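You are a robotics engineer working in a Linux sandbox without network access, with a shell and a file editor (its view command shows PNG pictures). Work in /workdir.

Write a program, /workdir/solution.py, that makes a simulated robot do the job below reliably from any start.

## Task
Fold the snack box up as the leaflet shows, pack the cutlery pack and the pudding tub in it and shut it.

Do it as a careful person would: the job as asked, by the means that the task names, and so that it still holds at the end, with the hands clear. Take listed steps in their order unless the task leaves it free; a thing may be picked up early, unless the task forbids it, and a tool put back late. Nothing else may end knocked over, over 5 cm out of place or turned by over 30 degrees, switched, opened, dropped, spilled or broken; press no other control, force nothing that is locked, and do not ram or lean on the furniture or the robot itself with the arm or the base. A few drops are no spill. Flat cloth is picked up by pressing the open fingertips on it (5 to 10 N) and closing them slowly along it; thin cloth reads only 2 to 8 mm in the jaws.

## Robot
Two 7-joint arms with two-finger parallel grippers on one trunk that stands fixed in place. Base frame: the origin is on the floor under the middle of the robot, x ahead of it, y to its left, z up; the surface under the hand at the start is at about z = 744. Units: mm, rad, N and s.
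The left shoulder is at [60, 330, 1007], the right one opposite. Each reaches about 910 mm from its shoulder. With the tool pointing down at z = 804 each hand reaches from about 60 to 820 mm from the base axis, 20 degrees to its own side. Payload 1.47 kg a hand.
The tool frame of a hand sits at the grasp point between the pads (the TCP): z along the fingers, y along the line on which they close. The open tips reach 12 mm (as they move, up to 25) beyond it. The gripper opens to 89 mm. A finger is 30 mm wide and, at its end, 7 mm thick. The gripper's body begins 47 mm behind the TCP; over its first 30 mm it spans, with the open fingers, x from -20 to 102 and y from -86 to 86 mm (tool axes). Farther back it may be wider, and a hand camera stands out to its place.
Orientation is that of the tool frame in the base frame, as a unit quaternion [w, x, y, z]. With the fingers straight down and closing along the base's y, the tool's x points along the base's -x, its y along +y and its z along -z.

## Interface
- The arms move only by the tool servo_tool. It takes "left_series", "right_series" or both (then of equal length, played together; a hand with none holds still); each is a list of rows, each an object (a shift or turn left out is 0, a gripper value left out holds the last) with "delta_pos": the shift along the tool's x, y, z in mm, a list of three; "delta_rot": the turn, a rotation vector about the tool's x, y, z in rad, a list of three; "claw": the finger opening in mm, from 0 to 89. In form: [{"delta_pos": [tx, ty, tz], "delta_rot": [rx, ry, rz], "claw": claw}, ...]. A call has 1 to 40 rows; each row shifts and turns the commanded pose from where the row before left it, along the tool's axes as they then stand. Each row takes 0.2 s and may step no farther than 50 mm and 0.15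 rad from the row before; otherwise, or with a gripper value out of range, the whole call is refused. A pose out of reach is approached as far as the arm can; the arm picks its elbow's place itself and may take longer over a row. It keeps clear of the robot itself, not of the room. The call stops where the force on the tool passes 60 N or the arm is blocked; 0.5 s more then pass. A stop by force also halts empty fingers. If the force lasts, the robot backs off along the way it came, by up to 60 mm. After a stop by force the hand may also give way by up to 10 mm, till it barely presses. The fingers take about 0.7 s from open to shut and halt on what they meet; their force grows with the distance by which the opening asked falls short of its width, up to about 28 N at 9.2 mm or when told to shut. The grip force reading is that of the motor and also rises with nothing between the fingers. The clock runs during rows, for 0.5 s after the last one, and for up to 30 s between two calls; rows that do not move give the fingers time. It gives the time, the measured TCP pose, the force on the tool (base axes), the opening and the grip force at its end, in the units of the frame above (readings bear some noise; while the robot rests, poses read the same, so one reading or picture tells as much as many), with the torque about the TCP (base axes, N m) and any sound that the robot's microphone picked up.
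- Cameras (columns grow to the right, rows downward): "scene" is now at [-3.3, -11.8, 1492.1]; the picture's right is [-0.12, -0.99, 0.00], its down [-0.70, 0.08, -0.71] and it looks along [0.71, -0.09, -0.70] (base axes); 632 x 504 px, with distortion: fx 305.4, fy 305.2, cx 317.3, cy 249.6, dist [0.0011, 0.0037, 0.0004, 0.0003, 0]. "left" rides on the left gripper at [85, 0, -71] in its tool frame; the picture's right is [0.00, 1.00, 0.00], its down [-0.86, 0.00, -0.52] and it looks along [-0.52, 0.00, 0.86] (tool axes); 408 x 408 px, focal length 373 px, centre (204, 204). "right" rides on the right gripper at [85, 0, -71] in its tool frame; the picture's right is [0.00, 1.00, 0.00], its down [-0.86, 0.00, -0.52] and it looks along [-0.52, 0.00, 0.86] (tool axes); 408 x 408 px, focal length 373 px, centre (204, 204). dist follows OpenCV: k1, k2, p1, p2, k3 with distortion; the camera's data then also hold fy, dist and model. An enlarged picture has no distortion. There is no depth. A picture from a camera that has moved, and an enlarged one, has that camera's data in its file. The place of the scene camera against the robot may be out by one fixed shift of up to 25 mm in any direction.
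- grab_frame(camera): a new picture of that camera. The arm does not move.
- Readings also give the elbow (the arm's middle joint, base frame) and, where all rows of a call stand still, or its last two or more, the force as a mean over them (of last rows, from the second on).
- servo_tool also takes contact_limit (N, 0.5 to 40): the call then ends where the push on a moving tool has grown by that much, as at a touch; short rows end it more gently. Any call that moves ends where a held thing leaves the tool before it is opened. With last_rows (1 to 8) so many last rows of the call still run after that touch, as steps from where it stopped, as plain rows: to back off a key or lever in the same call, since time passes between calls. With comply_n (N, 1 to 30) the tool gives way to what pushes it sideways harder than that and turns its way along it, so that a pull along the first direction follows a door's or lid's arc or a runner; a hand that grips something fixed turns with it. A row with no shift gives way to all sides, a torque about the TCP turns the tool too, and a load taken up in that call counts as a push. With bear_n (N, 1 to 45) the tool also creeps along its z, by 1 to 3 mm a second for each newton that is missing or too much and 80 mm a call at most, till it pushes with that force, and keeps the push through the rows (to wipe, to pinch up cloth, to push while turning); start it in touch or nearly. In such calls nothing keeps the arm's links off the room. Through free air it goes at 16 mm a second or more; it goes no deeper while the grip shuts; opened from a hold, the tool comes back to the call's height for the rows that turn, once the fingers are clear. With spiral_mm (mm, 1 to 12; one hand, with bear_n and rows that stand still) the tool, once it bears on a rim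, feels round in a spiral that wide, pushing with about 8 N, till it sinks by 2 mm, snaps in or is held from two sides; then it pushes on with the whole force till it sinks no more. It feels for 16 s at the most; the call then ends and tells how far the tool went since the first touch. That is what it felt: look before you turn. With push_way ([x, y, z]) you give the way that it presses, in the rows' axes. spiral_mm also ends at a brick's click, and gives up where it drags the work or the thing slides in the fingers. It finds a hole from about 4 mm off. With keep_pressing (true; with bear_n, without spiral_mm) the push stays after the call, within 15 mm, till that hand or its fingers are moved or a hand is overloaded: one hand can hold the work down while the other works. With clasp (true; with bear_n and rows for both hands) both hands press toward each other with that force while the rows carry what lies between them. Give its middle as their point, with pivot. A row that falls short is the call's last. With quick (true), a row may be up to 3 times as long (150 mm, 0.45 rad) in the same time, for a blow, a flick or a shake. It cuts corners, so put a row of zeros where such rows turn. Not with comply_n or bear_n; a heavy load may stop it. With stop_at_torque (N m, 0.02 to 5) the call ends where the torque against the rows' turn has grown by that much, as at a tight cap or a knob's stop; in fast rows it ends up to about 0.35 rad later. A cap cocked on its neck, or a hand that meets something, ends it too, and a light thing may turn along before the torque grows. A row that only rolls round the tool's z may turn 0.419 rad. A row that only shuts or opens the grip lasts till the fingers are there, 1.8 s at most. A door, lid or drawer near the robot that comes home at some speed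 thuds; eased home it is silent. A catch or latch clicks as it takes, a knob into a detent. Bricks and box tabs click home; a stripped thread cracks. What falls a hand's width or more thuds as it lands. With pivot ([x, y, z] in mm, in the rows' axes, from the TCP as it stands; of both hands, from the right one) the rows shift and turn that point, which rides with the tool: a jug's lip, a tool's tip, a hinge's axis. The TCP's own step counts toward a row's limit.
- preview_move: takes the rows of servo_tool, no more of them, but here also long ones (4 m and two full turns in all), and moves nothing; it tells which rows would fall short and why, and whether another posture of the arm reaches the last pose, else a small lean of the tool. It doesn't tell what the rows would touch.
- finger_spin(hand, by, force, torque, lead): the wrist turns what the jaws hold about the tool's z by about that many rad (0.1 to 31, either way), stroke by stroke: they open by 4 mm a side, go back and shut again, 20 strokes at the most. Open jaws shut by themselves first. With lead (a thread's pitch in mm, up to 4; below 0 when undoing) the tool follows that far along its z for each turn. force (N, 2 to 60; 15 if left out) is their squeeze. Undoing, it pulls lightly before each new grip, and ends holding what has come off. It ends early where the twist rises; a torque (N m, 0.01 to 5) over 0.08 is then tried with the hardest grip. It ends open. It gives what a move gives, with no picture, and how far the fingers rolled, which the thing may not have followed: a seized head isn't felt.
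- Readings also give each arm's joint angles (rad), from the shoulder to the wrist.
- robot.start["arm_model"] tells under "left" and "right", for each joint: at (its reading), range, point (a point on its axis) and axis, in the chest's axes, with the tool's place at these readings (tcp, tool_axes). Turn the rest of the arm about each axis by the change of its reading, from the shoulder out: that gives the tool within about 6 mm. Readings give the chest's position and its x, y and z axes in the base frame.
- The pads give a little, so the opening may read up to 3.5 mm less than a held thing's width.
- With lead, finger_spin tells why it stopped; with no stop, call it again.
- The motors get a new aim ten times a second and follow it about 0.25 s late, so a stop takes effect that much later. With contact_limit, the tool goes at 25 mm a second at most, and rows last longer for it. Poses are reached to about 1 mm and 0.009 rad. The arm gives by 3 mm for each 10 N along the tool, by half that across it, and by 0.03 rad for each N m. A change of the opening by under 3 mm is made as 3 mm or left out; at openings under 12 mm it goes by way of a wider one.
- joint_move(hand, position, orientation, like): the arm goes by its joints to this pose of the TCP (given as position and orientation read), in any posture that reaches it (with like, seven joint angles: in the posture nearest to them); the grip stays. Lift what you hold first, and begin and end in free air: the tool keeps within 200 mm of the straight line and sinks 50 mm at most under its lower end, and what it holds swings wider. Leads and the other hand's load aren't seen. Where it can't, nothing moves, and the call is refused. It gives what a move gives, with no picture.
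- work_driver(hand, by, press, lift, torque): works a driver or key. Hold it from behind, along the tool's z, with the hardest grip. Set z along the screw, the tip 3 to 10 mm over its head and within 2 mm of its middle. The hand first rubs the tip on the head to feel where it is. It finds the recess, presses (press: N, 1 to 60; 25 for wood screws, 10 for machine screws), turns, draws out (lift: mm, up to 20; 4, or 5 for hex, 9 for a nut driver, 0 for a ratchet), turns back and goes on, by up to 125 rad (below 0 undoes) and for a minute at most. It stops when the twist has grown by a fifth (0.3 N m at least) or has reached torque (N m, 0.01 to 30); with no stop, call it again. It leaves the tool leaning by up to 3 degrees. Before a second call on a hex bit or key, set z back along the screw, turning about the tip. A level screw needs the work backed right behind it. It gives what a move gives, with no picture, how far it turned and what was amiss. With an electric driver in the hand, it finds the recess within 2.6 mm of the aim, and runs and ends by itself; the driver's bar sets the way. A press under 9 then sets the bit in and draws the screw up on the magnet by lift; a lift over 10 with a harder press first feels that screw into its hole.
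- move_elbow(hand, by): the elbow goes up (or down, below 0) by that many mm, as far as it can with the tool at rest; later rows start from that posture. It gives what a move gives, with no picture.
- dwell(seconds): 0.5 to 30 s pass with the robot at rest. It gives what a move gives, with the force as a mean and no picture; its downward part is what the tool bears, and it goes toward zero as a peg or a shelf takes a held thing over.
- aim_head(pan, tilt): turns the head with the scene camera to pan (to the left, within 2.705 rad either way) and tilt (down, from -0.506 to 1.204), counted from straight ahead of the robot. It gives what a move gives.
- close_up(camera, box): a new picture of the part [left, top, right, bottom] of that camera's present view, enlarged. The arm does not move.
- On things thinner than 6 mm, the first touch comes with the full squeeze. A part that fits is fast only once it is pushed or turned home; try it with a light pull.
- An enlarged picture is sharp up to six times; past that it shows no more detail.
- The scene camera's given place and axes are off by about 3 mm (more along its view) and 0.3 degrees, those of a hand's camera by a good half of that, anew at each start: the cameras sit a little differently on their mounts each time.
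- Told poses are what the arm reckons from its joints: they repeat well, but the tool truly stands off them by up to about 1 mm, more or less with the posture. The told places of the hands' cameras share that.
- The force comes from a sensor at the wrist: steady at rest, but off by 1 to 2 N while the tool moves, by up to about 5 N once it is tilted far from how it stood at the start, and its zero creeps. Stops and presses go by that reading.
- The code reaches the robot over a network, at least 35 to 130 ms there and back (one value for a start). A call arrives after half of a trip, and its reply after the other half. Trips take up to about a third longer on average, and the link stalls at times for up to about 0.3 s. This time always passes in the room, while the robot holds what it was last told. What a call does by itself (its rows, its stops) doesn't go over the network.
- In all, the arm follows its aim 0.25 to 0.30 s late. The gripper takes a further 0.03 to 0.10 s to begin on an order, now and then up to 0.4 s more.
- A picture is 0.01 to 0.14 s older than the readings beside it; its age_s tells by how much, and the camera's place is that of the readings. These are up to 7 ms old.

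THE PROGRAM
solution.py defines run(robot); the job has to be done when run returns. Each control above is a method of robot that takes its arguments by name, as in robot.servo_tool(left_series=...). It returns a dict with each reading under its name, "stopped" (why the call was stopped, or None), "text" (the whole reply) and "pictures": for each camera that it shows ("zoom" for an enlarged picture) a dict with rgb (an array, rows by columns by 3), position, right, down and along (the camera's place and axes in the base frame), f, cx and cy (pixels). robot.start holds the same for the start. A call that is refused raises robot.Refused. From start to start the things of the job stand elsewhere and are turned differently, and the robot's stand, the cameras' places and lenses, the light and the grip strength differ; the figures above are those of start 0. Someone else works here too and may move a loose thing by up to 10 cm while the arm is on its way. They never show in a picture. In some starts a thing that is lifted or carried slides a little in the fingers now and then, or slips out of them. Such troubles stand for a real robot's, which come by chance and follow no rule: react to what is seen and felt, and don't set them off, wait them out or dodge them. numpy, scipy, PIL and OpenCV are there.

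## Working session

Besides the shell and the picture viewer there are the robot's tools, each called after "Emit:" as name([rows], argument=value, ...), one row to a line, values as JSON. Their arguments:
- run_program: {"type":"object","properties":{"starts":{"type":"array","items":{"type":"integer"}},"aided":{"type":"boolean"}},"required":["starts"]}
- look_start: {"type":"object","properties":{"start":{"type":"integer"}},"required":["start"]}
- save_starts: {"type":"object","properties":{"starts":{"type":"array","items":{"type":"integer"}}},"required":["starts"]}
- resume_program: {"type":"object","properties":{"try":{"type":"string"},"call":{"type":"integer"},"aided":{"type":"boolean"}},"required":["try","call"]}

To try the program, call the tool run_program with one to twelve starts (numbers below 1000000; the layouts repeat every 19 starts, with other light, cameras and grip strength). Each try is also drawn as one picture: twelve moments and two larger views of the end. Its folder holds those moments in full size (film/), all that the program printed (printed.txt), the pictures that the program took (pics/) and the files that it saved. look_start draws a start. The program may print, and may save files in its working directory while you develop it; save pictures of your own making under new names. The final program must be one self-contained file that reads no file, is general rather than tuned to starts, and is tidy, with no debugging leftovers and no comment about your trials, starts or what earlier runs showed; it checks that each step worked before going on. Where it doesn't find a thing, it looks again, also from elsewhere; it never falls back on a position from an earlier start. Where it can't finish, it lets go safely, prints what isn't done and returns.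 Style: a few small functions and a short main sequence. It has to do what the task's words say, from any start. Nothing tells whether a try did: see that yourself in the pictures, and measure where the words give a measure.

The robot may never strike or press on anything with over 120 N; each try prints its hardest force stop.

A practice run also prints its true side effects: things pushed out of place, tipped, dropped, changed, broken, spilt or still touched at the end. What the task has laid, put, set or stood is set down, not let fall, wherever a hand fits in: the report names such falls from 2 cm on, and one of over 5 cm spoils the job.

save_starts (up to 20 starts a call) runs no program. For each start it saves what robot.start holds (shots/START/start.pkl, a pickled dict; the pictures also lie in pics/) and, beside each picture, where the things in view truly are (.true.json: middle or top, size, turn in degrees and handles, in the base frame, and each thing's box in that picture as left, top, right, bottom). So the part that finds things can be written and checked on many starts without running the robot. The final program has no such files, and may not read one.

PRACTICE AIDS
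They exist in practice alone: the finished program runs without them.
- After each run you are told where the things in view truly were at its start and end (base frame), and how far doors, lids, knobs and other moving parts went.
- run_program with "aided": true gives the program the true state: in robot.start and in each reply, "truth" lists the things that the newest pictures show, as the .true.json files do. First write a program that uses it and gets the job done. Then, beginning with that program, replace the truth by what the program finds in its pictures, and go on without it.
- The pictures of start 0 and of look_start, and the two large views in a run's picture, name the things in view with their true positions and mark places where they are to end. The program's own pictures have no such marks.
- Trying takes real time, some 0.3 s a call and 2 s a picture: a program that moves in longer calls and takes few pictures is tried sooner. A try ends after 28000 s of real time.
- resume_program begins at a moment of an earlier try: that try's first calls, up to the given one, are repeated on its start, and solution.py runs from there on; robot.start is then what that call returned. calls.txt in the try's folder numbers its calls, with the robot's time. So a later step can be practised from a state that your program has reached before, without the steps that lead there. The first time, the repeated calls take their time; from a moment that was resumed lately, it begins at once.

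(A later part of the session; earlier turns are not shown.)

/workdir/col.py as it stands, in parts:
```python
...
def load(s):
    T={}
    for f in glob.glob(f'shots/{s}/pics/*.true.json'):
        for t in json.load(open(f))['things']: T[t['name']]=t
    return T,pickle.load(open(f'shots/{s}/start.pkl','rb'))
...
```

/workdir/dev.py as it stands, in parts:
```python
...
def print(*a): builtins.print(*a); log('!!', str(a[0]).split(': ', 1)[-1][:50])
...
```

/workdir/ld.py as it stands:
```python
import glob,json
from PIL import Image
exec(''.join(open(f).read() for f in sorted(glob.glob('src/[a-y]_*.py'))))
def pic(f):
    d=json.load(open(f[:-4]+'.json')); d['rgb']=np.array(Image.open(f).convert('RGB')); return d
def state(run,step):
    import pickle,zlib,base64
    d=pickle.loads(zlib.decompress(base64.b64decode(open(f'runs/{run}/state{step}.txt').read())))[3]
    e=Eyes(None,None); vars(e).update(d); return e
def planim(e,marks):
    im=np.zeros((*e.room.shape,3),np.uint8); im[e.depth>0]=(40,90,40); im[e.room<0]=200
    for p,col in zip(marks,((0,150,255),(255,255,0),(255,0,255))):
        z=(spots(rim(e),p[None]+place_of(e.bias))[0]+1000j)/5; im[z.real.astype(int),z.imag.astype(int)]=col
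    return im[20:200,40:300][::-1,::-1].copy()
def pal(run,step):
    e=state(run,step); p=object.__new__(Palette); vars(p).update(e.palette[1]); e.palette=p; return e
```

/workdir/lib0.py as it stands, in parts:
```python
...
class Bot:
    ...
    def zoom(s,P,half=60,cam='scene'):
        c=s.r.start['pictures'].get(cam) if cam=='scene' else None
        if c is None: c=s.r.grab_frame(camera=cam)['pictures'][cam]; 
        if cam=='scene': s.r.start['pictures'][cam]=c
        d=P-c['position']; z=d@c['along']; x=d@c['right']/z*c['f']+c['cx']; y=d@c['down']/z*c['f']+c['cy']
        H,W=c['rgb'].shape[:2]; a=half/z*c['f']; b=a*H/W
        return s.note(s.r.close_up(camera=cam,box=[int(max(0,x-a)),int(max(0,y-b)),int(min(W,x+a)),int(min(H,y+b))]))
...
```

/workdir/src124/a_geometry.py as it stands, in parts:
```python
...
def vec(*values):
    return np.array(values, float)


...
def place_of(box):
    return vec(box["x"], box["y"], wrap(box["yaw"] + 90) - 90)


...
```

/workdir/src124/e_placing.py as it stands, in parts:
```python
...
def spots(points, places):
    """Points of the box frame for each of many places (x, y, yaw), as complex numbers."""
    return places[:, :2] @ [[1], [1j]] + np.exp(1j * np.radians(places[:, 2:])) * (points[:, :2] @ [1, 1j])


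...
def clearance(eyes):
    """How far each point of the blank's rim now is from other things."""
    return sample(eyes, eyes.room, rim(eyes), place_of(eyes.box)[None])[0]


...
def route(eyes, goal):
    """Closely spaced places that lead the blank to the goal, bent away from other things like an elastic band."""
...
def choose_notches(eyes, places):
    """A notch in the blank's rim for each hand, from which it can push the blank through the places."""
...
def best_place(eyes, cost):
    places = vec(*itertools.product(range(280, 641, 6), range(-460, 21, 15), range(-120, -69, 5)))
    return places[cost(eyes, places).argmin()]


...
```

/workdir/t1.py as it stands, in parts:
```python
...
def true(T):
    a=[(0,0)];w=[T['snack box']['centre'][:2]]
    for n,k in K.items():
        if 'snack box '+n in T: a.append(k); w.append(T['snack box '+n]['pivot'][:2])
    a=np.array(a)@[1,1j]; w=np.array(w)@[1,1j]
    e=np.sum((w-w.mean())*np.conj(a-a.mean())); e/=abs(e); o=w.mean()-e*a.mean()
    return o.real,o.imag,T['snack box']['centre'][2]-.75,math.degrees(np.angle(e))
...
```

View /workdir/runs/125_start81/film.png

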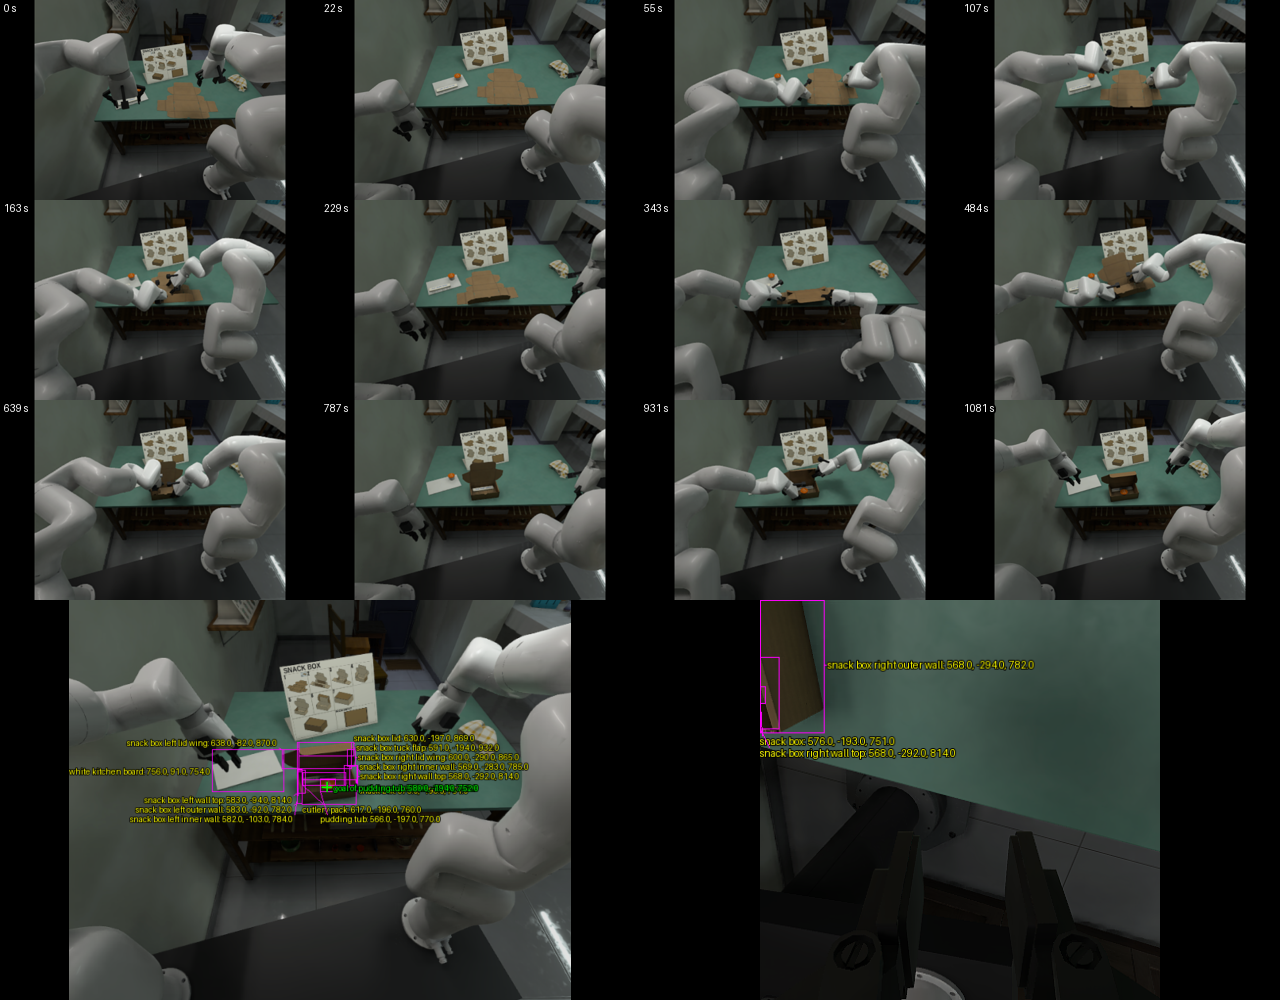

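```bash
cd /workdir; grep "stop#458\|stop#472\|stop#499" runs/125_start81/log.txt | cut -c110-; cat > t20.py <<'E'
from ld import *
import sys
ims=[];zs=[]
for r,got in (('125_start81',(572,-241,-111.7)),('125_start88',(628,-84,-148.6)),('125_start83',(450,-243,-96.6))):
    e=state(r,3); g=best_place(e,at_edge); R=route(e,g); n=choose_notches(e,R)
    print(r,g,n.tolist(),np.sort(clearance(e))[[0,5,10,20]])
    im=planim(e,[R[0],R[-1],vec(*got)]); im=cv2.resize(im,None,fx=3,fy=3,interpolation=cv2.INTER_NEAREST)
    for z in ((spots(n,R+place_of(e.bias))+1000j)/5).ravel(): im[int((200-z.real)*3),int((300-z.imag)*3)]=(255,0,0)
    ims.append(im[:,:560]); f=sorted(glob.glob(f'runs/{r}/pics/*zoom.png'))[1]; zs.append(cv2.resize(np.array(Image.open(f).convert('RGB')),(560,446)))
Image.fromarray(np.vstack([np.hstack(ims),np.hstack(zs)])).save('m.png')
E
python t20.py; python - <<'E'
import json
for s in (5,24,12,31,7):
    T=json.load(open(f'shots/{s}/pics/000_scene.true.json')); T=T if isinstance(T,list) else T.get('things',T)
    print(s,[(t['name'][:9],t['centre'],t['yaw']) for t in T if t['name'] in('white kitchen board','snack box')])
E
```

```text
ured [-0.2  0.8  0.7  1.4  0.6  1.  -1.6] [ 304.  356. 1175.]
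 com [-0.2  0.8  0.6  1.4  0.7  1.  -1.7] [ 306.  344. 1174.]
 com [-0.2  0.8  0.6  1.4  0.7  1.  -1.7] [ 298.  346. 1185.]
125_start81 [ 538. -250. -100.] [[165.0, 70.0, 1.0], [-165.0, -70.0, -1.0]] [71.467415 71.79763  75.976944 91.89992 ]
125_start88 [ 496.  -85. -105.] [[133.0, 131.0, 0.0], [-165.0, -70.0, -1.0]] [-2.7623773  3.8456638 14.806879  19.694761 ]
125_start83 [ 472. -250.  -90.] [[165.0, 70.0, 1.0], [-165.0, 70.0, 1.0]] [-8.93609    -1.5403491   0.28317988  5.540467  ]
5 [('snack box', [550.0, -377.0, 751.0], -106.0)]
24 [('snack box', [550.0, -377.0, 751.0], -106.0)]
12 [('snack box', [617.0, -158.0, 746.0], -179.0)]
31 [('snack box', [617.0, -158.0, 746.0], -179.0)]
7 [('snack box', [558.0, -281.0, 737.0], -85.0), ('white kit', [735.0, -42.0, 741.0], 62.0)]
```

View /workdir/m.png

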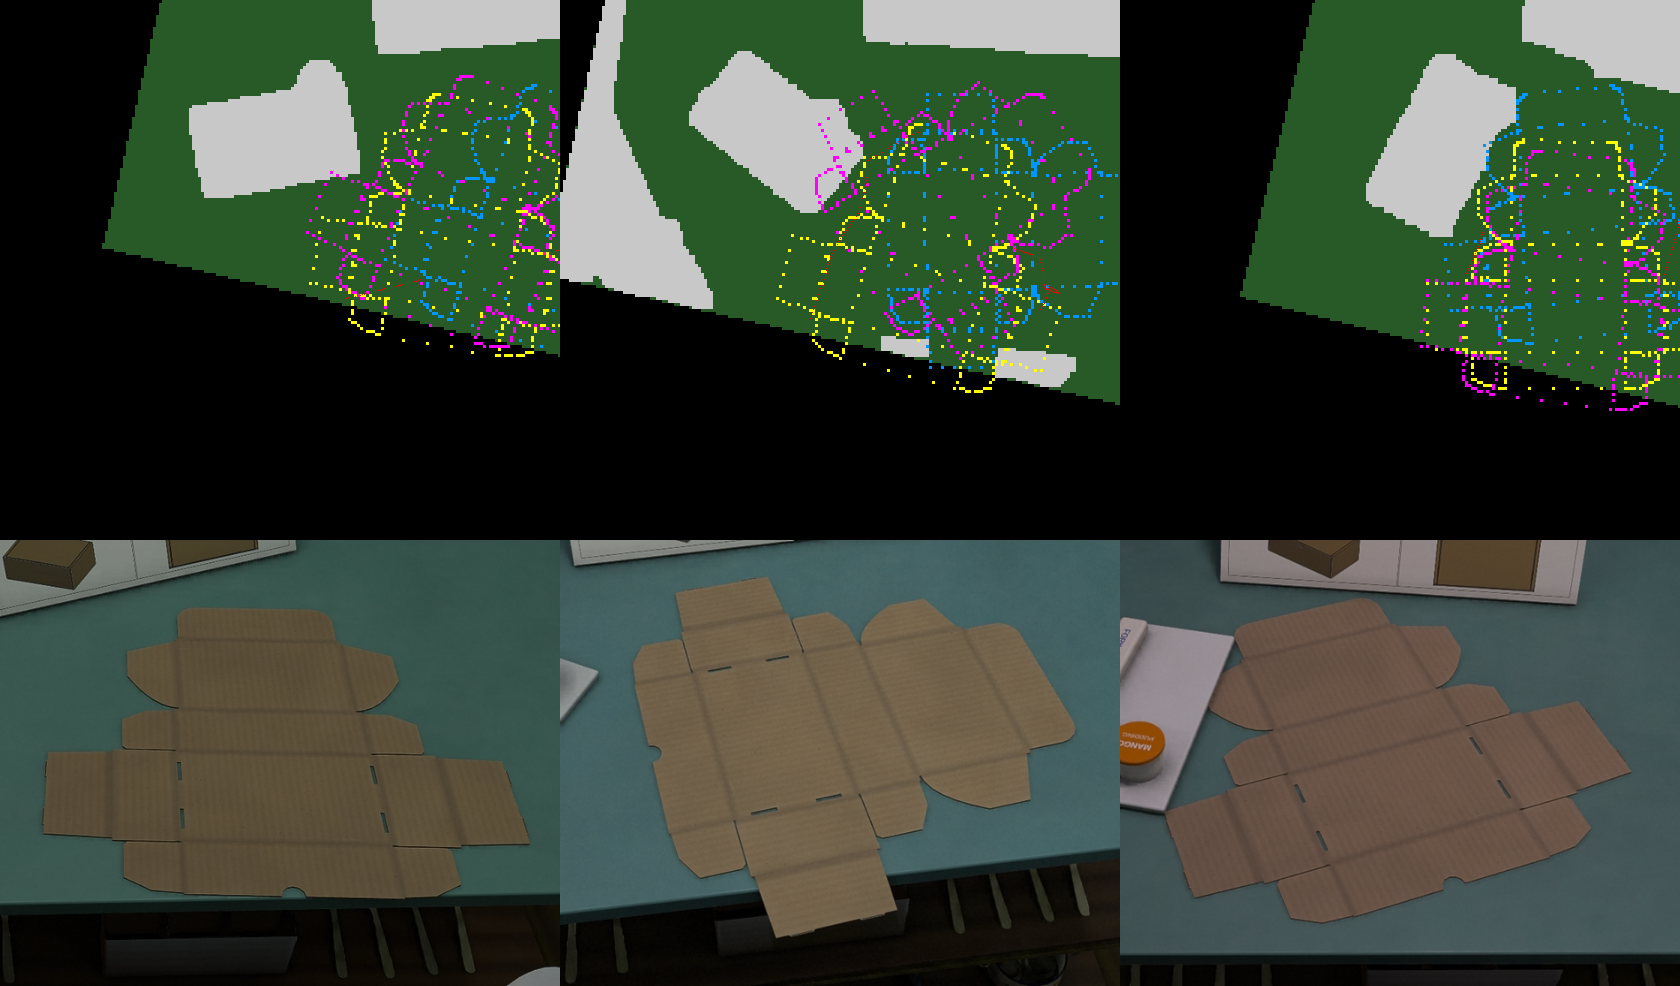

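```bash
cd /workdir; ls; wc -l src/*; cat build.sh s.sh seg.sh
```

```text
att.py
build.sh
col.py
crit.txt
dev.py
dev_survey.py
dur.sh
extra5.py
f_roundwing.py
fake.py
fitc.py
fmap.pkl
fmap.py
gm.py
goals.txt
kin.py
l.sh
lay.pkl
lay.py
ld.py
lg.sh
lib0.py
lib1.py
lib1_good.py
lib1_old.py
log.txt
m.png
m0.png
m1.png
main.py
marks.pkl
mk.sh
mont.py
need.py
p.py
pics
pk.py
pr.sh
rect.py
routes.pkl
runs
s.sh
seg.sh
shots
solution.py
src
src076
src115
src124
start0
sub.py
t1.py
t10.py
t11.py
t12.py
t13.py
t14.py
t15.py
t16.py
t17.py
t18.py
t19.py
t2.py
t20.py
t3.py
t4.py
t5.py
t6.py
t7.py
t8.py
t9.py
top.py
  167 src/a_geometry.py
  155 src/b_vision.py
  170 src/c_rig.py
  104 src/d_eyes.py
  223 src/e_placing.py
  288 src/f_tray.py
  148 src/g_packing.py
  113 src/h_lid.py
   48 src/i_main.py
 1416 total
# usage: build.sh UNTIL [RUN STEP]   (extra.py appended if present)
cat src/[a-y]_*.py dev.py > solution.py
echo "UNTIL = ${1:-99}" >> solution.py
if [ -n "$2" ]; then echo "RESUME = '$(cat runs/$2/state$3.txt)'" >> solution.py; grep "\[$3\]" runs/$2/log.txt; fi
[ -f extra.py ] && cat extra.py >> solution.py
python3 -m pyflakes solution.py 2>/dev/null | grep undefined; python3 -c "import solution"
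N=${1:-$(ls runs | tail -1 | cut -d_ -f1)}; for d in runs/${N}_*; do echo "== $d"; awk '/^#/{h=$1 $3} /!!|short#|stop#|END|GAVE|Error|lid seen|heard.*(thud|crack)/{ if($0 !~ /left the tool/) print h, substr($0,1,150)}' $d/log.txt; done
# seg.sh RUN_START from to
awk "/\[$2\]/{p=1} /\[$3\]/{p=0} p" runs/$1/log.txt | cut -c1-${W:-130} | sed -E 's/ [LR][fb]e=(0\/-[0-9]|90\/9[0-9])//g'
```

```bash
cd /workdir; cat src/a_geometry.py src/b_vision.py
```

```text
"""Folds the snack box, packs the cutlery pack and the pudding tub, and shuts the lid.

Lengths are in mm and angles in degrees. The box frame has its origin on the table under the
middle of the base panel, u to the right, v toward the lid and z up. Hand poses are written for
the right hand (side +1) and are mirrored in u for the left hand (side -1).
"""
import itertools
import math
import re
from collections import namedtuple
from contextlib import suppress

import cv2
import numpy as np
from scipy.ndimage import map_coordinates
from scipy.spatial.transform import Rotation

RIGHT, LEFT = 1, -1
SIDES = (RIGHT, LEFT)
NAME = {RIGHT: "right", LEFT: "left"}
X, Y, Z = np.eye(3)


class Setback(Exception):
    """A step did not work out; it may be tried again."""


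def require(condition, complaint):
    if not condition:
        raise Setback(complaint)


# ---------------------------------------------------------------- geometry

Pose = namedtuple("Pose", "p R claw")


def vec(*values):
    return np.array(values, float)


def unit(v):
    return v / np.linalg.norm(v)


def sin(angle):
    return math.sin(math.radians(angle))


def cos(angle):
    return math.cos(math.radians(angle))


def bearing(v):
    return math.degrees(math.atan2(v[1], v[0]))


def wrap(angle, period=360):
    return (angle + period / 2) % period - period / 2


def rot(axis, angle):
    return cv2.Rodrigues(axis * math.radians(angle))[0]


def turn_between(a, b):
    return Rotation.from_matrix(a.T @ b).as_rotvec()


def upright(camera):
    """Tool axes with the fingers straight down and the hand camera on that bearing."""
    return rot(Z, camera) * vec(1, -1, -1)


def tip_at(point, out=0, front=0, camera=180, claw=0, spot=(0, 0)):
    """The pose that puts a spot (tool x, y) of the fingertips at a point, the hand leaning out and to the front."""
    R = rot(X, front) @ rot(Y, out) @ upright(camera)
    length = math.sqrt(55 ** 2 - (claw / 2 - 9) ** 2) - 29.8
    return Pose(vec(*point) - R @ vec(*spot, length), R, claw)


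def turned(pose, pivot, axis, angle):
    Q, pivot = rot(axis, angle), vec(*pivot)
    return Pose(pivot + Q @ (pose.p - pivot), Q @ pose.R, pose.claw)


def shifted(pose, u=0, v=0, z=0, claw=None):
    return Pose(pose.p + vec(u, v, z), pose.R, pose.claw if claw is None else claw)


def drawn_back(pose, distance, claw=None):
    return shifted(pose, *(-distance * pose.R[:, 2]), claw=claw)


def swung_out(pose, distance):
    """The pose moved out and up, with the wrist swung to the front to spare the arm's reach."""
    pose = shifted(pose, u=distance, z=0.4 * distance)
    return turned(pose, pose.p, Z, -distance / 5)


# ---------------------------------------------------------------- the blank

Panel = namedtuple("Panel", "parent hinge axis outline")
CREASE, SIDE_CREASE, EAR_CREASE = 58.5, 100.85, 98.5
WALL, LID, CARD = 62.2, 114.3, 1.5


def make_panels():
    """The panels of the flat blank, parents first, keyed by name or by (name, side).

    The base and the back wall each turn up from the table about the crease between them.
    """
    def flat(points):
        return np.array([(u, v, CARD / 2) for u, v in points])

    def middle(parent, v, half):
        return Panel(parent, vec(0, v, CARD / 2), np.sign(v) * X, flat(half + [(-a, b) for a, b in half[::-1]]))

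    panels = {
        "base": middle(None, CREASE, [(SIDE_CREASE, -CREASE), (SIDE_CREASE, CREASE)])._replace(axis=-X),
        "front": middle("base", -CREASE, [(98.5, -CREASE), (98.5, -120.3)]),
        "back": middle(None, CREASE, [(98.5, CREASE), (98.5, 120.7)]),
        "lid": middle("back", 120.7, [(93, 120.7), (93, 235)]),
        "flap": middle("lid", 235, [(88.5, 235), (88.5, 276), (81, 288), (70, 292.3)]),
    }
    ear = [(EAR_CREASE, 120.3), (130, 116.5), (153, 103.5), (153, 63), (EAR_CREASE, 61)]
    for side in SIDES:
        for name, parent, outline in (
                ("front ear", "front", [(u, -v) for u, v in ear]),
                ("back ear", "back", ear),
                ("outer", "base", [(SIDE_CREASE, -59), (162.9, -59), (162.9, 59), (SIDE_CREASE, 59)]),
                ("top", ("outer", side), [(162.9, -56.5), (167.7, -56.5), (167.7, 56.5), (162.9, 56.5)]),
                ("inner", ("top", side), [(167.7, -56.5), (229, -53.5), (229, 53.5), (167.7, 56.5)]),
                ("wing", "lid", [(93, 123), (108.5, 125.5), (120.5, 134), (146.7, 171.5), (146.7, 211.5), (93, 231)])):
            points = flat([(side * u, v) for u, v in outline])
            panels[name, side] = Panel(parent, points[0], -side * Y, points)
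    return panels


PANELS = make_panels()
PLACE = ("x", "y", "yaw")


def flat_blank(x, y, z, yaw):
    """A state of the box: its place on the table, its apparent size and the angle of every crease."""
    return {"x": x, "y": y, "z": z, "yaw": yaw, "size": 1.0, **dict.fromkeys(PANELS, 0.0)}


def place_of(box):
    return vec(box["x"], box["y"], wrap(box["yaw"] + 90) - 90)


def box_frame(box):
    return vec(box["x"], box["y"], box["z"]), rot(Z, box["yaw"])


def outlines(box):
    """The outline of every panel in the base frame."""
    origin, R = box_frame(box)
    frames, result = {None: (origin, R * box["size"])}, {}
    for key, panel in PANELS.items():
        origin, R = frames[panel.parent]
        Q = R @ rot(panel.axis, max(box[key], 0))
        frames[key] = origin + (R - Q) @ panel.hinge, Q
        result[key] = frames[key][0] + panel.outline @ Q.T
    return result


# ---------------------------------------------------------------- seeing

CELL = 5
GRID = np.stack(np.mgrid[0:1100:CELL, -1000:700:CELL], -1).astype(float)


def filled(shape, point_sets):
    mask = np.zeros(shape, np.uint8)
    for points in point_sets:
        cv2.fillConvexPoly(mask, cv2.convexHull(np.round(points * 16).astype(np.int32)), 1, shift=4)
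    return mask


def floor_plan(solids, corner=GRID[0, 0], shape=GRID.shape[:2]):
    return filled(shape, ((points[:, :2] - corner)[:, ::-1] / CELL for points in solids))


class View:
    """A picture with its camera."""

    def __init__(self, picture):
        self.rgb = cv2.GaussianBlur(np.asarray(picture["rgb"], np.float32), (0, 0), 1)
        self.position = vec(*picture["position"])
        self.axes = vec(picture["right"], picture["down"], picture["along"])
        self.focal, self.centre = picture["f"], vec(picture["cx"], picture["cy"]) - 0.5

    def project(self, points):
        local = (points - self.position) @ self.axes.T
        return local[..., :2] / np.maximum(local[..., 2:], 20) * self.focal + self.centre

    def on_level(self, pixels, z):
        rays = (pixels - self.centre) / self.focal @ self.axes[:2] + self.axes[2]
        return self.position + rays * (z - self.position[2]) / rays[..., 2:]

    def from_above(self, image, z, grid=GRID):
        pixels = self.project(np.dstack([grid, np.full(grid.shape[:2], z)]))
        return cv2.remap(image, pixels.astype(np.float32), None, cv2.INTER_LINEAR)

    def cover(self, solids):
        return filled(self.rgb.shape[:2], map(self.project, solids))


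class Palette:
    """How white things, the table and the card look to one camera, learnt from a picture of the flat blank."""

    def __init__(self, view, region):
        pixels = view.rgb[region]
        level = np.percentile(pixels.sum(1), 75) / 3
        self.white, self.floor = np.ones(3), 0.04 * level
        tints = self.tint(pixels[pixels.sum(1) > level])
        near = view.rgb[int(0.6 * len(view.rgb)):].reshape(-1, 3)
        white_arms = near[near.sum(1) > np.percentile(near.sum(1), 85)]
        self.tints = np.median(self.tint(white_arms), 0) + vec((0, 0), (-0.31, -0.13), (0.17, -0.27))
        for _ in range(8):
            kind = ((tints[:, None] - self.tints) ** 2).sum(2).argmin(1)
            for k in np.unique(kind):
                self.tints[k] = np.median(tints[kind == k], 0)
        self.white = np.exp(np.insert(self.tints[0], 1, 0))
        self.tints -= self.tints[0].copy()

    def tint(self, rgb):
        log = np.log(rgb / self.white + self.floor)
        return log[..., ::2] - log[..., 1:2]

    def evidence(self, view):
        """+1 on card, -1 on the table and about 0 on anything grey, such as the arms."""
        distance = ((self.tint(view.rgb)[..., None, :] - self.tints) ** 2).sum(-1)
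        weight = np.exp((distance.min(-1, keepdims=True) - distance) / 0.02)
        return (weight @ vec(-0.05, -1, 1) / weight.sum(-1)).astype(np.float32)


def climb(score, state, steps, halvings=7):
    """Maximises a score by trying each entry of the state up and down, in ever smaller steps."""
    best = score(state)
    for level in range(halvings):
        for _ in range(8):
            before = best
            for key, sign in itertools.product(steps, (1, -1)):
                trial = {**state, key: state[key] + sign * steps[key] / 2 ** level}
                value = score(trial)
                if value > best:
                    state, best = trial, value
            if best == before:
                break
    return state


def overlap(box, view, evidence):
    mask = view.cover(outlines(box).values())
    return cv2.mean(evidence, mask)[0] * cv2.countNonZero(mask)


def find_blank(view, evidence, z):
    """Searches the whole table for the flat blank."""
    plan, found = view.from_above(evidence, z), []
    for yaw in range(-270, 90, 6):
        stencil = floor_plan(outlines(flat_blank(0, 0, 0, yaw)).values(), -70 * CELL, (141, 141))
        match = cv2.filter2D(plan, -1, stencil.astype(np.float32), borderType=cv2.BORDER_CONSTANT)
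        found.append((match.max(), *GRID.reshape(-1, 2)[match.argmax()], yaw))
    _, x, y, yaw = max(found)
    return flat_blank(x, y, z, yaw)


def opened(mask, size):
    return cv2.morphologyEx(mask.astype(np.uint8), cv2.MORPH_OPEN, np.ones((size, size), np.uint8))


def blobs(mask, least):
    count, labels, stats, _ = cv2.connectedComponentsWithStats(mask.astype(np.uint8))
    return [labels == k for k in range(1, count) if stats[k, cv2.CC_STAT_AREA] >= least]


def table_outline(view, evidence, z):
    parts = blobs(opened(evidence < -0.55, 5), 1500)
    require(parts, "the table is not in view")
    points = view.on_level(np.argwhere(np.any(parts, 0))[:, ::-1], z)[:, :2].astype(np.float32)
    return np.insert(cv2.boxPoints(cv2.minAreaRect(points)), 2, z, 1)


def signed_distance(mask):
    """For each cell of GRID, how far it lies inside the mask."""
    inside, outside = (cv2.distanceTransform(part, cv2.DIST_L2, 5) for part in (mask, 1 - mask))
    return CELL * np.clip(np.where(mask, inside - 0.5, 0.5 - outside), -100, 100)


def blue_lettering(view, palette, kernel):
    """How clearly each pixel is blue print on evenly white paper."""
    paper = cv2.morphologyEx(view.rgb, cv2.MORPH_CLOSE, kernel)
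    even = (cv2.erode(paper, kernel) > 0.65 * cv2.dilate(paper, kernel)).all(-1)
    white = np.abs(palette.tint(paper)).max(-1) < 0.35
    red, blue = np.moveaxis(palette.tint(view.rgb) - palette.tint(paper), -1, 0)
    return even * white * np.minimum(blue / 0.09, (blue - red) / 0.16)


def orange_lid(view, palette, kernel):
    """How clearly each pixel is redder than the card."""
    return (palette.tint(view.rgb)[..., 0] - palette.tints[2, 0]) / 0.22


def find_mark(view, palette, thing, z):
    """The middle and the bearing of the mark on top of a thing, or None."""
    def square(size):
        return np.ones((1 + 2 * int(size / 2 * view.focal / (view.position[2] - z)),) * 2, np.uint8)

    clarity, best = thing.mark(view, palette, square(9)), (9, None)
    for level in (0.7, 1, 1.4):
        mask = opened(clarity > level, 2)
        for blob in blobs(cv2.dilate(mask, square(thing.mark_gaps)), 100):
            points = view.on_level(np.argwhere(blob * mask)[:, ::-1], z)[:, :2].astype(np.float32)
            middle, size, angle = cv2.minAreaRect(points)
            misfit = np.abs(vec(min(size), 2 * cv2.minEnclosingCircle(points)[1]) - thing.mark_size).max()
            if misfit < best[0]:
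                best = misfit, (vec(*middle, z), angle + 90 * (size[0] < size[1]))
    return best[1]
```

```bash
cd /workdir; cat src/c_rig.py src/d_eyes.py
```

```text
# ---------------------------------------------------------------- moving

SHOULDER = {side: vec(60, -330 * side, 1007) for side in SIDES}
WRIST = 225
PARK = tip_at((290, -40, 200), out=15, camera=90, claw=30)


def lean_and_roll(R, side):
    """Splits tool axes into a lean and a camera bearing that never crosses the wrist's end stop."""
    axis = np.cross(-Z, R[:, 2])
    size = np.linalg.norm(axis)
    lean = axis * math.degrees(math.atan2(size, -R[2, 2])) / max(size, 1e-9)
    return vec(*lean[:2], 35 * side + wrap(bearing(rot(lean, -1) @ R[:, 0]) - 35 * side))


def between(side, start, goal, step, turn):
    """Evenly spaced poses from start to goal, at most step mm and turn degrees apart."""
    a, b = lean_and_roll(start.R, side), lean_and_roll(goal.R, side)
    swing = np.linalg.norm((b - a)[:2]) + abs(b[2] - a[2])
    count = math.ceil(max(np.linalg.norm(goal.p - start.p) / step, swing / turn, 1))
    for share in np.arange(1, count + 1) / count:
        *lean, roll = a + (b - a) * share
        yield Pose(start.p + (goal.p - start.p) * share, rot(vec(*lean, 0), 1) @ upright(roll), goal.claw)


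def servo_row(start, goal):
    return {"delta_pos": (start.R.T @ (goal.p - start.p)).tolist(),
            "delta_rot": turn_between(start.R, goal.R).tolist(), "claw": float(goal.claw)}


class Arms:
    """Both arms. Poses and forces are given in the box frame, mirrored for the left hand."""

    def __init__(self, robot, frame):
        self.robot, self.frame, self.readings, self.clicks = robot, frame, robot.start, 0
        self.aim = {side: self.measured(side) for side in SIDES}

    def call(self, tool, **arguments):
        self.readings = getattr(self.robot, tool)(**arguments)
        self.clicks += str(self.readings.get("heard")).count("click")
        return self.readings["stopped"]

    def reading(self, side, name):
        return self.readings[f"{NAME[side]}_{name}"]

    def measured(self, side):
        R = Rotation.from_quat(np.roll(self.reading(side, "orientation"), -1)).as_matrix()
        return Pose(vec(*self.reading(side, "position")), R, np.clip(self.reading(side, "gripper_width"), 0, 89))

    def to_base(self, side, pose):
        axes = self.frame[1] * vec(side, 1, 1)
        return Pose(self.frame[0] + axes @ pose.p, axes @ pose.R * vec(1, side, 1), pose.claw)

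    def to_box(self, side, pose):
        axes = (self.frame[1] * vec(side, 1, 1)).T
        return Pose(axes @ (pose.p - self.frame[0]), axes @ pose.R * vec(1, side, 1), pose.claw)

    def pose(self, side):
        return self.to_box(side, self.measured(side))

    def force(self, side):
        return vec(*self.reading(side, "wrist_force")) @ self.frame[1] * vec(side, 1, 1)

    def upper_arm(self, side):
        """Points that enclose the arm from the shoulder to the elbow."""
        corners = vec(*itertools.product((-100, 100), repeat=3))
        return np.vstack([SHOULDER[side] + corners, self.reading(side, "elbow") + corners])

    def play(self, series, **options):
        """Plays equally long lists of base-frame poses; tells whether a touch ended them."""
        while all(series.values()):
            rows = {f"{NAME[side]}_series": list(map(servo_row, [self.aim[side], *poses], poses[:40]))
                    for side, poses in series.items()}
            stopped = self.call("servo_tool", **rows, **options)
            if stopped:
                self.aim = {side: self.measured(side) for side in SIDES}
                return stopped
            self.aim.update({side: poses[:40][-1] for side, poses in series.items()})
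            series = {side: poses[40:] for side, poses in series.items()}
        for side in series:
            if np.linalg.norm(self.measured(side).p - self.aim[side].p) > 25:
                self.aim[side] = self.measured(side)
                return f"the {NAME[side]} hand fell short"
        return None

    def waypoints(self, side, goals, step, turn):
        return [pose for a, b in zip([self.aim[side], *goals], goals) for pose in between(side, a, b, step, turn)]

    def move(self, side, *path, step=40, turn=8):
        """Moves one hand through the poses; goes on after card has sprung off the fingers or the arm has lagged."""
        goals, other = [self.to_base(side, pose) for pose in path], self.aim[-side]
        for _ in range(3):
            goals = self.waypoints(side, goals, step, turn)
            stopped = self.play({side: goals})
            if not stopped:
                return
            if "left the tool" in stopped:
                self.play({-side: [other]})
                goals = goals[int(re.search(r"\d+|$", stopped).group() or 1) - 1:]
            elif "fell short" in stopped and np.linalg.norm(goals[-1].p - self.aim[side].p) < 90:
                goals = goals[-1:]
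            else:
                break
        raise Setback(stopped)

    def approach(self, side, *path):
        """Moves through free air and takes out the error that is left at the end."""
        self.move(side, *path, path[-1])
        self.aim[side] = self.measured(side)

    def grip(self, side, claw):
        self.play({side: [self.aim[side]._replace(claw=claw)]})
        return self.reading(side, "gripper_width")

    def wait(self, seconds):
        self.call("dwell", seconds=seconds)

    def parking(self, side):
        """A pose beside the box, not so near the robot that the elbow would stick out behind."""
        pose = self.to_base(side, PARK)
        return self.to_box(side, shifted(pose, max(0, 410 - pose.p[0])))

    def park(self, side, *path):
        self.move(side, *path, self.parking(side))
        self.take_posture(side, self.aim[side])

    def take_posture(self, side, goal):
        """Goes to a base-frame pose by the joints, and ends with the elbow up."""
        ahead = bearing(drawn_back(goal, WRIST).p - SHOULDER[side])
        like = np.radians([side * ahead, 10, 0, 120, 0, 50, side * (ahead - lean_and_roll(goal.R, side)[2])])
        stopped = self.call("joint_move", hand=NAME[side], position=goal.p.tolist(), like=like.tolist(),
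                            orientation=np.roll(Rotation.from_matrix(goal.R).as_quat(), 1).tolist())
        self.aim[side] = self.measured(side)
        require(not stopped, stopped)

    def feel_way(self, side, *path, step=4):
        """Moves slowly through the poses; tells whether the hand met something on the way."""
        return self.play({side: self.waypoints(side, [self.to_base(side, pose) for pose in path], step, 2)}, contact_limit=5)

    def press(self, side, pose, force, done=lambda: False):
        """Lowers the fingertips onto a pose until they bear straight down with about that force."""
        self.approach(side, shifted(pose, u=15, z=60), shifted(pose, z=14))
        zero, offset = self.force(side), vec(0, 0, 3)
        while self.pose(side).p[2] > pose.p[2] - 8 and offset[2] > -45:
            self.move(side, shifted(pose, *offset), step=4)
            error = self.force(side) - zero - force * Z
            if error[2] > -0.15 * force or done():
                return
            offset += np.clip(0.5 * error, -4, 4)
        raise Setback("there was nothing to press on")

    def lift_off(self, side):
        clear = shifted(self.pose(side), z=12, claw=self.aim[side].claw)
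        self.move(side, clear, step=6)
        self.park(side, shifted(clear, u=30, z=100))

    def let_go(self):
        """Frees both hands from whatever they touch and parks them, as far as the arms can."""
        self.aim = {side: self.measured(side) for side in SIDES}
        for side in SIDES:
            with suppress(Setback, self.robot.Refused):
                self.grip(side, min(self.aim[side].claw + 14, 89))
                self.move(side, drawn_back(self.pose(side), 70), step=10)
        for side in SIDES:
            with suppress(Setback, self.robot.Refused):
                self.move(side, shifted(self.pose(side), z=max(0, PARK.p[2] - self.pose(side).p[2])), self.parking(side))
            with suppress(Setback, self.robot.Refused):
                self.take_posture(side, self.to_base(side, self.parking(side)))



ROUGH_TABLE_Z = 744
WORKSPACE = vec(*((x, y, ROUGH_TABLE_Z) for x, y in ((400, -700), (850, -700), (850, 200), (400, 200))))


class Eyes:
    """Keeps track of the table, and of the place and the creases of the box."""

    def __init__(self, robot, arms):
        self.robot, self.arms = robot, arms
        self.box, self.bias, self.loose = None, dict.fromkeys((*PLACE, "z"), 0), []

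    def picture(self, camera):
        return View(self.robot.grab_frame(camera=camera)["pictures"][camera])

    def close_up(self, points):
        pixels, size = self.scene.project(points), vec(*self.scene.rgb.shape[1::-1])
        corners = [*np.clip(pixels.min(0) - 12, 0, size - 40), *np.clip(pixels.max(0) + 12, 40, size)]
        return View(self.robot.close_up(camera="scene", box=list(map(int, corners)))["pictures"]["zoom"])

    def survey(self, z):
        """Finds the table and the flat blank; tells whether the blank was in plain view."""
        view = self.scene = self.picture("scene")
        self.palette = Palette(view, view.cover([WORKSPACE]) > 0)
        evidence = self.palette.evidence(view)
        self.table = table_outline(view, evidence, z)
        evidence *= view.cover([self.table])
        self.box = self.fit(find_blank(view, evidence, z), view, evidence)
        self.map_table()
        return cv2.mean(evidence, view.cover(outlines(self.box).values()))[0] > 0.5

    def map_table(self):
        """Maps how far each spot of the table is from its edge and from things other than the box."""
        view = self.picture("scene")
        evidence, in_table = self.palette.evidence(view), view.cover([self.table])
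        box = view.cover(outlines(self.biased(self.box, 1)).values())
        clutter = (evidence > 0.3) & ~cv2.dilate(box, None, iterations=3)
        self.backdrop = cv2.erode(in_table & ~clutter, None, iterations=2)
        taken = in_table & (evidence > -0.5) & ~(box & (evidence > 0.1)) & ~view.cover(map(self.arms.upper_arm, SIDES))
        self.depth = signed_distance(floor_plan([self.table]))
        self.room = -signed_distance(opened(view.from_above(taken, self.table[0, 2]), 5))

    def fit(self, box, view, evidence, creases=(), **steps):
        smooth = cv2.GaussianBlur(evidence, (0, 0), 2)

        def score(state):
            return overlap(state, view, smooth)

        for crease in creases:
            trials = [{**box, crease: angle} for angle in range(0, 111, 10)]
            box = max(trials, key=lambda state: score(state) - 2 * abs(state[crease] - 90))
        return climb(score, box, {"x": 16, "y": 16, "yaw": 6, **steps, **dict.fromkeys(self.loose, 12)})

    def scene_evidence(self):
        flat = {**self.box, **dict.fromkeys(PANELS, 0)}
        view = self.close_up(np.vstack([*outlines(flat).values(), *outlines(self.box).values()]))
        pixels = np.dstack(np.indices(view.rgb.shape[:2])[::-1])
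        backdrop = self.scene.from_above(self.backdrop, 0, view.on_level(pixels, 0)[..., :2])
        return view, self.palette.evidence(view) * backdrop

    def hand_evidence(self, side):
        view = self.picture(NAME[side])
        card = view.rgb[view.cover(outlines(self.box).values()) > 0]
        view.rgb /= np.exp(np.insert(np.median(self.palette.tint(card), 0) - self.palette.tints[2], 1, 0))
        return view, self.palette.evidence(view)

    def biased(self, box, sign):
        return {key: value + sign * self.bias.get(key, 0) for key, value in box.items()}

    def glance(self, *creases):
        return self.biased(self.fit(self.biased(self.box, 1), *self.scene_evidence(), creases), -1)

    def look(self, *creases):
        """Measures the box anew with the scene camera, searching widely for the creases just folded."""
        self.loose += [crease for crease in creases if crease not in self.loose]
        for _ in range(4):
            before, self.box = self.box, self.glance(*creases)
            if (np.abs(place_of(self.box) - place_of(before)) < (10, 10, 3)).all():
                break
        self.arms.frame = box_frame(self.box)
        return self.box

    def check(self, *creases):
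        """Looks at a box that a hand has lined up; a shift within the camera's error is not believed."""
        place = place_of(self.box)
        if (np.abs(place_of(self.look(*creases)) - place) < (5, 5, 1.5)).all():
            self.box.update(zip(PLACE, place))
            self.arms.frame = box_frame(self.box)
        return self.box

    def settle(self, angle, *creases):
        """Notes creases whose angle is known, so that they are no longer fitted."""
        self.box.update(dict.fromkeys(creases, angle))
        self.loose = [crease for crease in self.loose if crease not in creases]

    def spot(self, thing, around, reach, height):
        """Looks for a thing whose top is that high over the table in one part of the scene."""
        shift = vec(self.bias["x"], self.bias["y"], self.bias["z"])
        view = self.close_up(around + shift + reach * vec(X, Y, -X, -Y))
        found = find_mark(view, self.palette, thing, self.box["z"] + height + shift[2])
        if found and cv2.pointPolygonTest(self.table[:, :2].copy(), tuple(found[0][:2]), False) > 0:
            return found[0] - shift, found[1]
        return None
```

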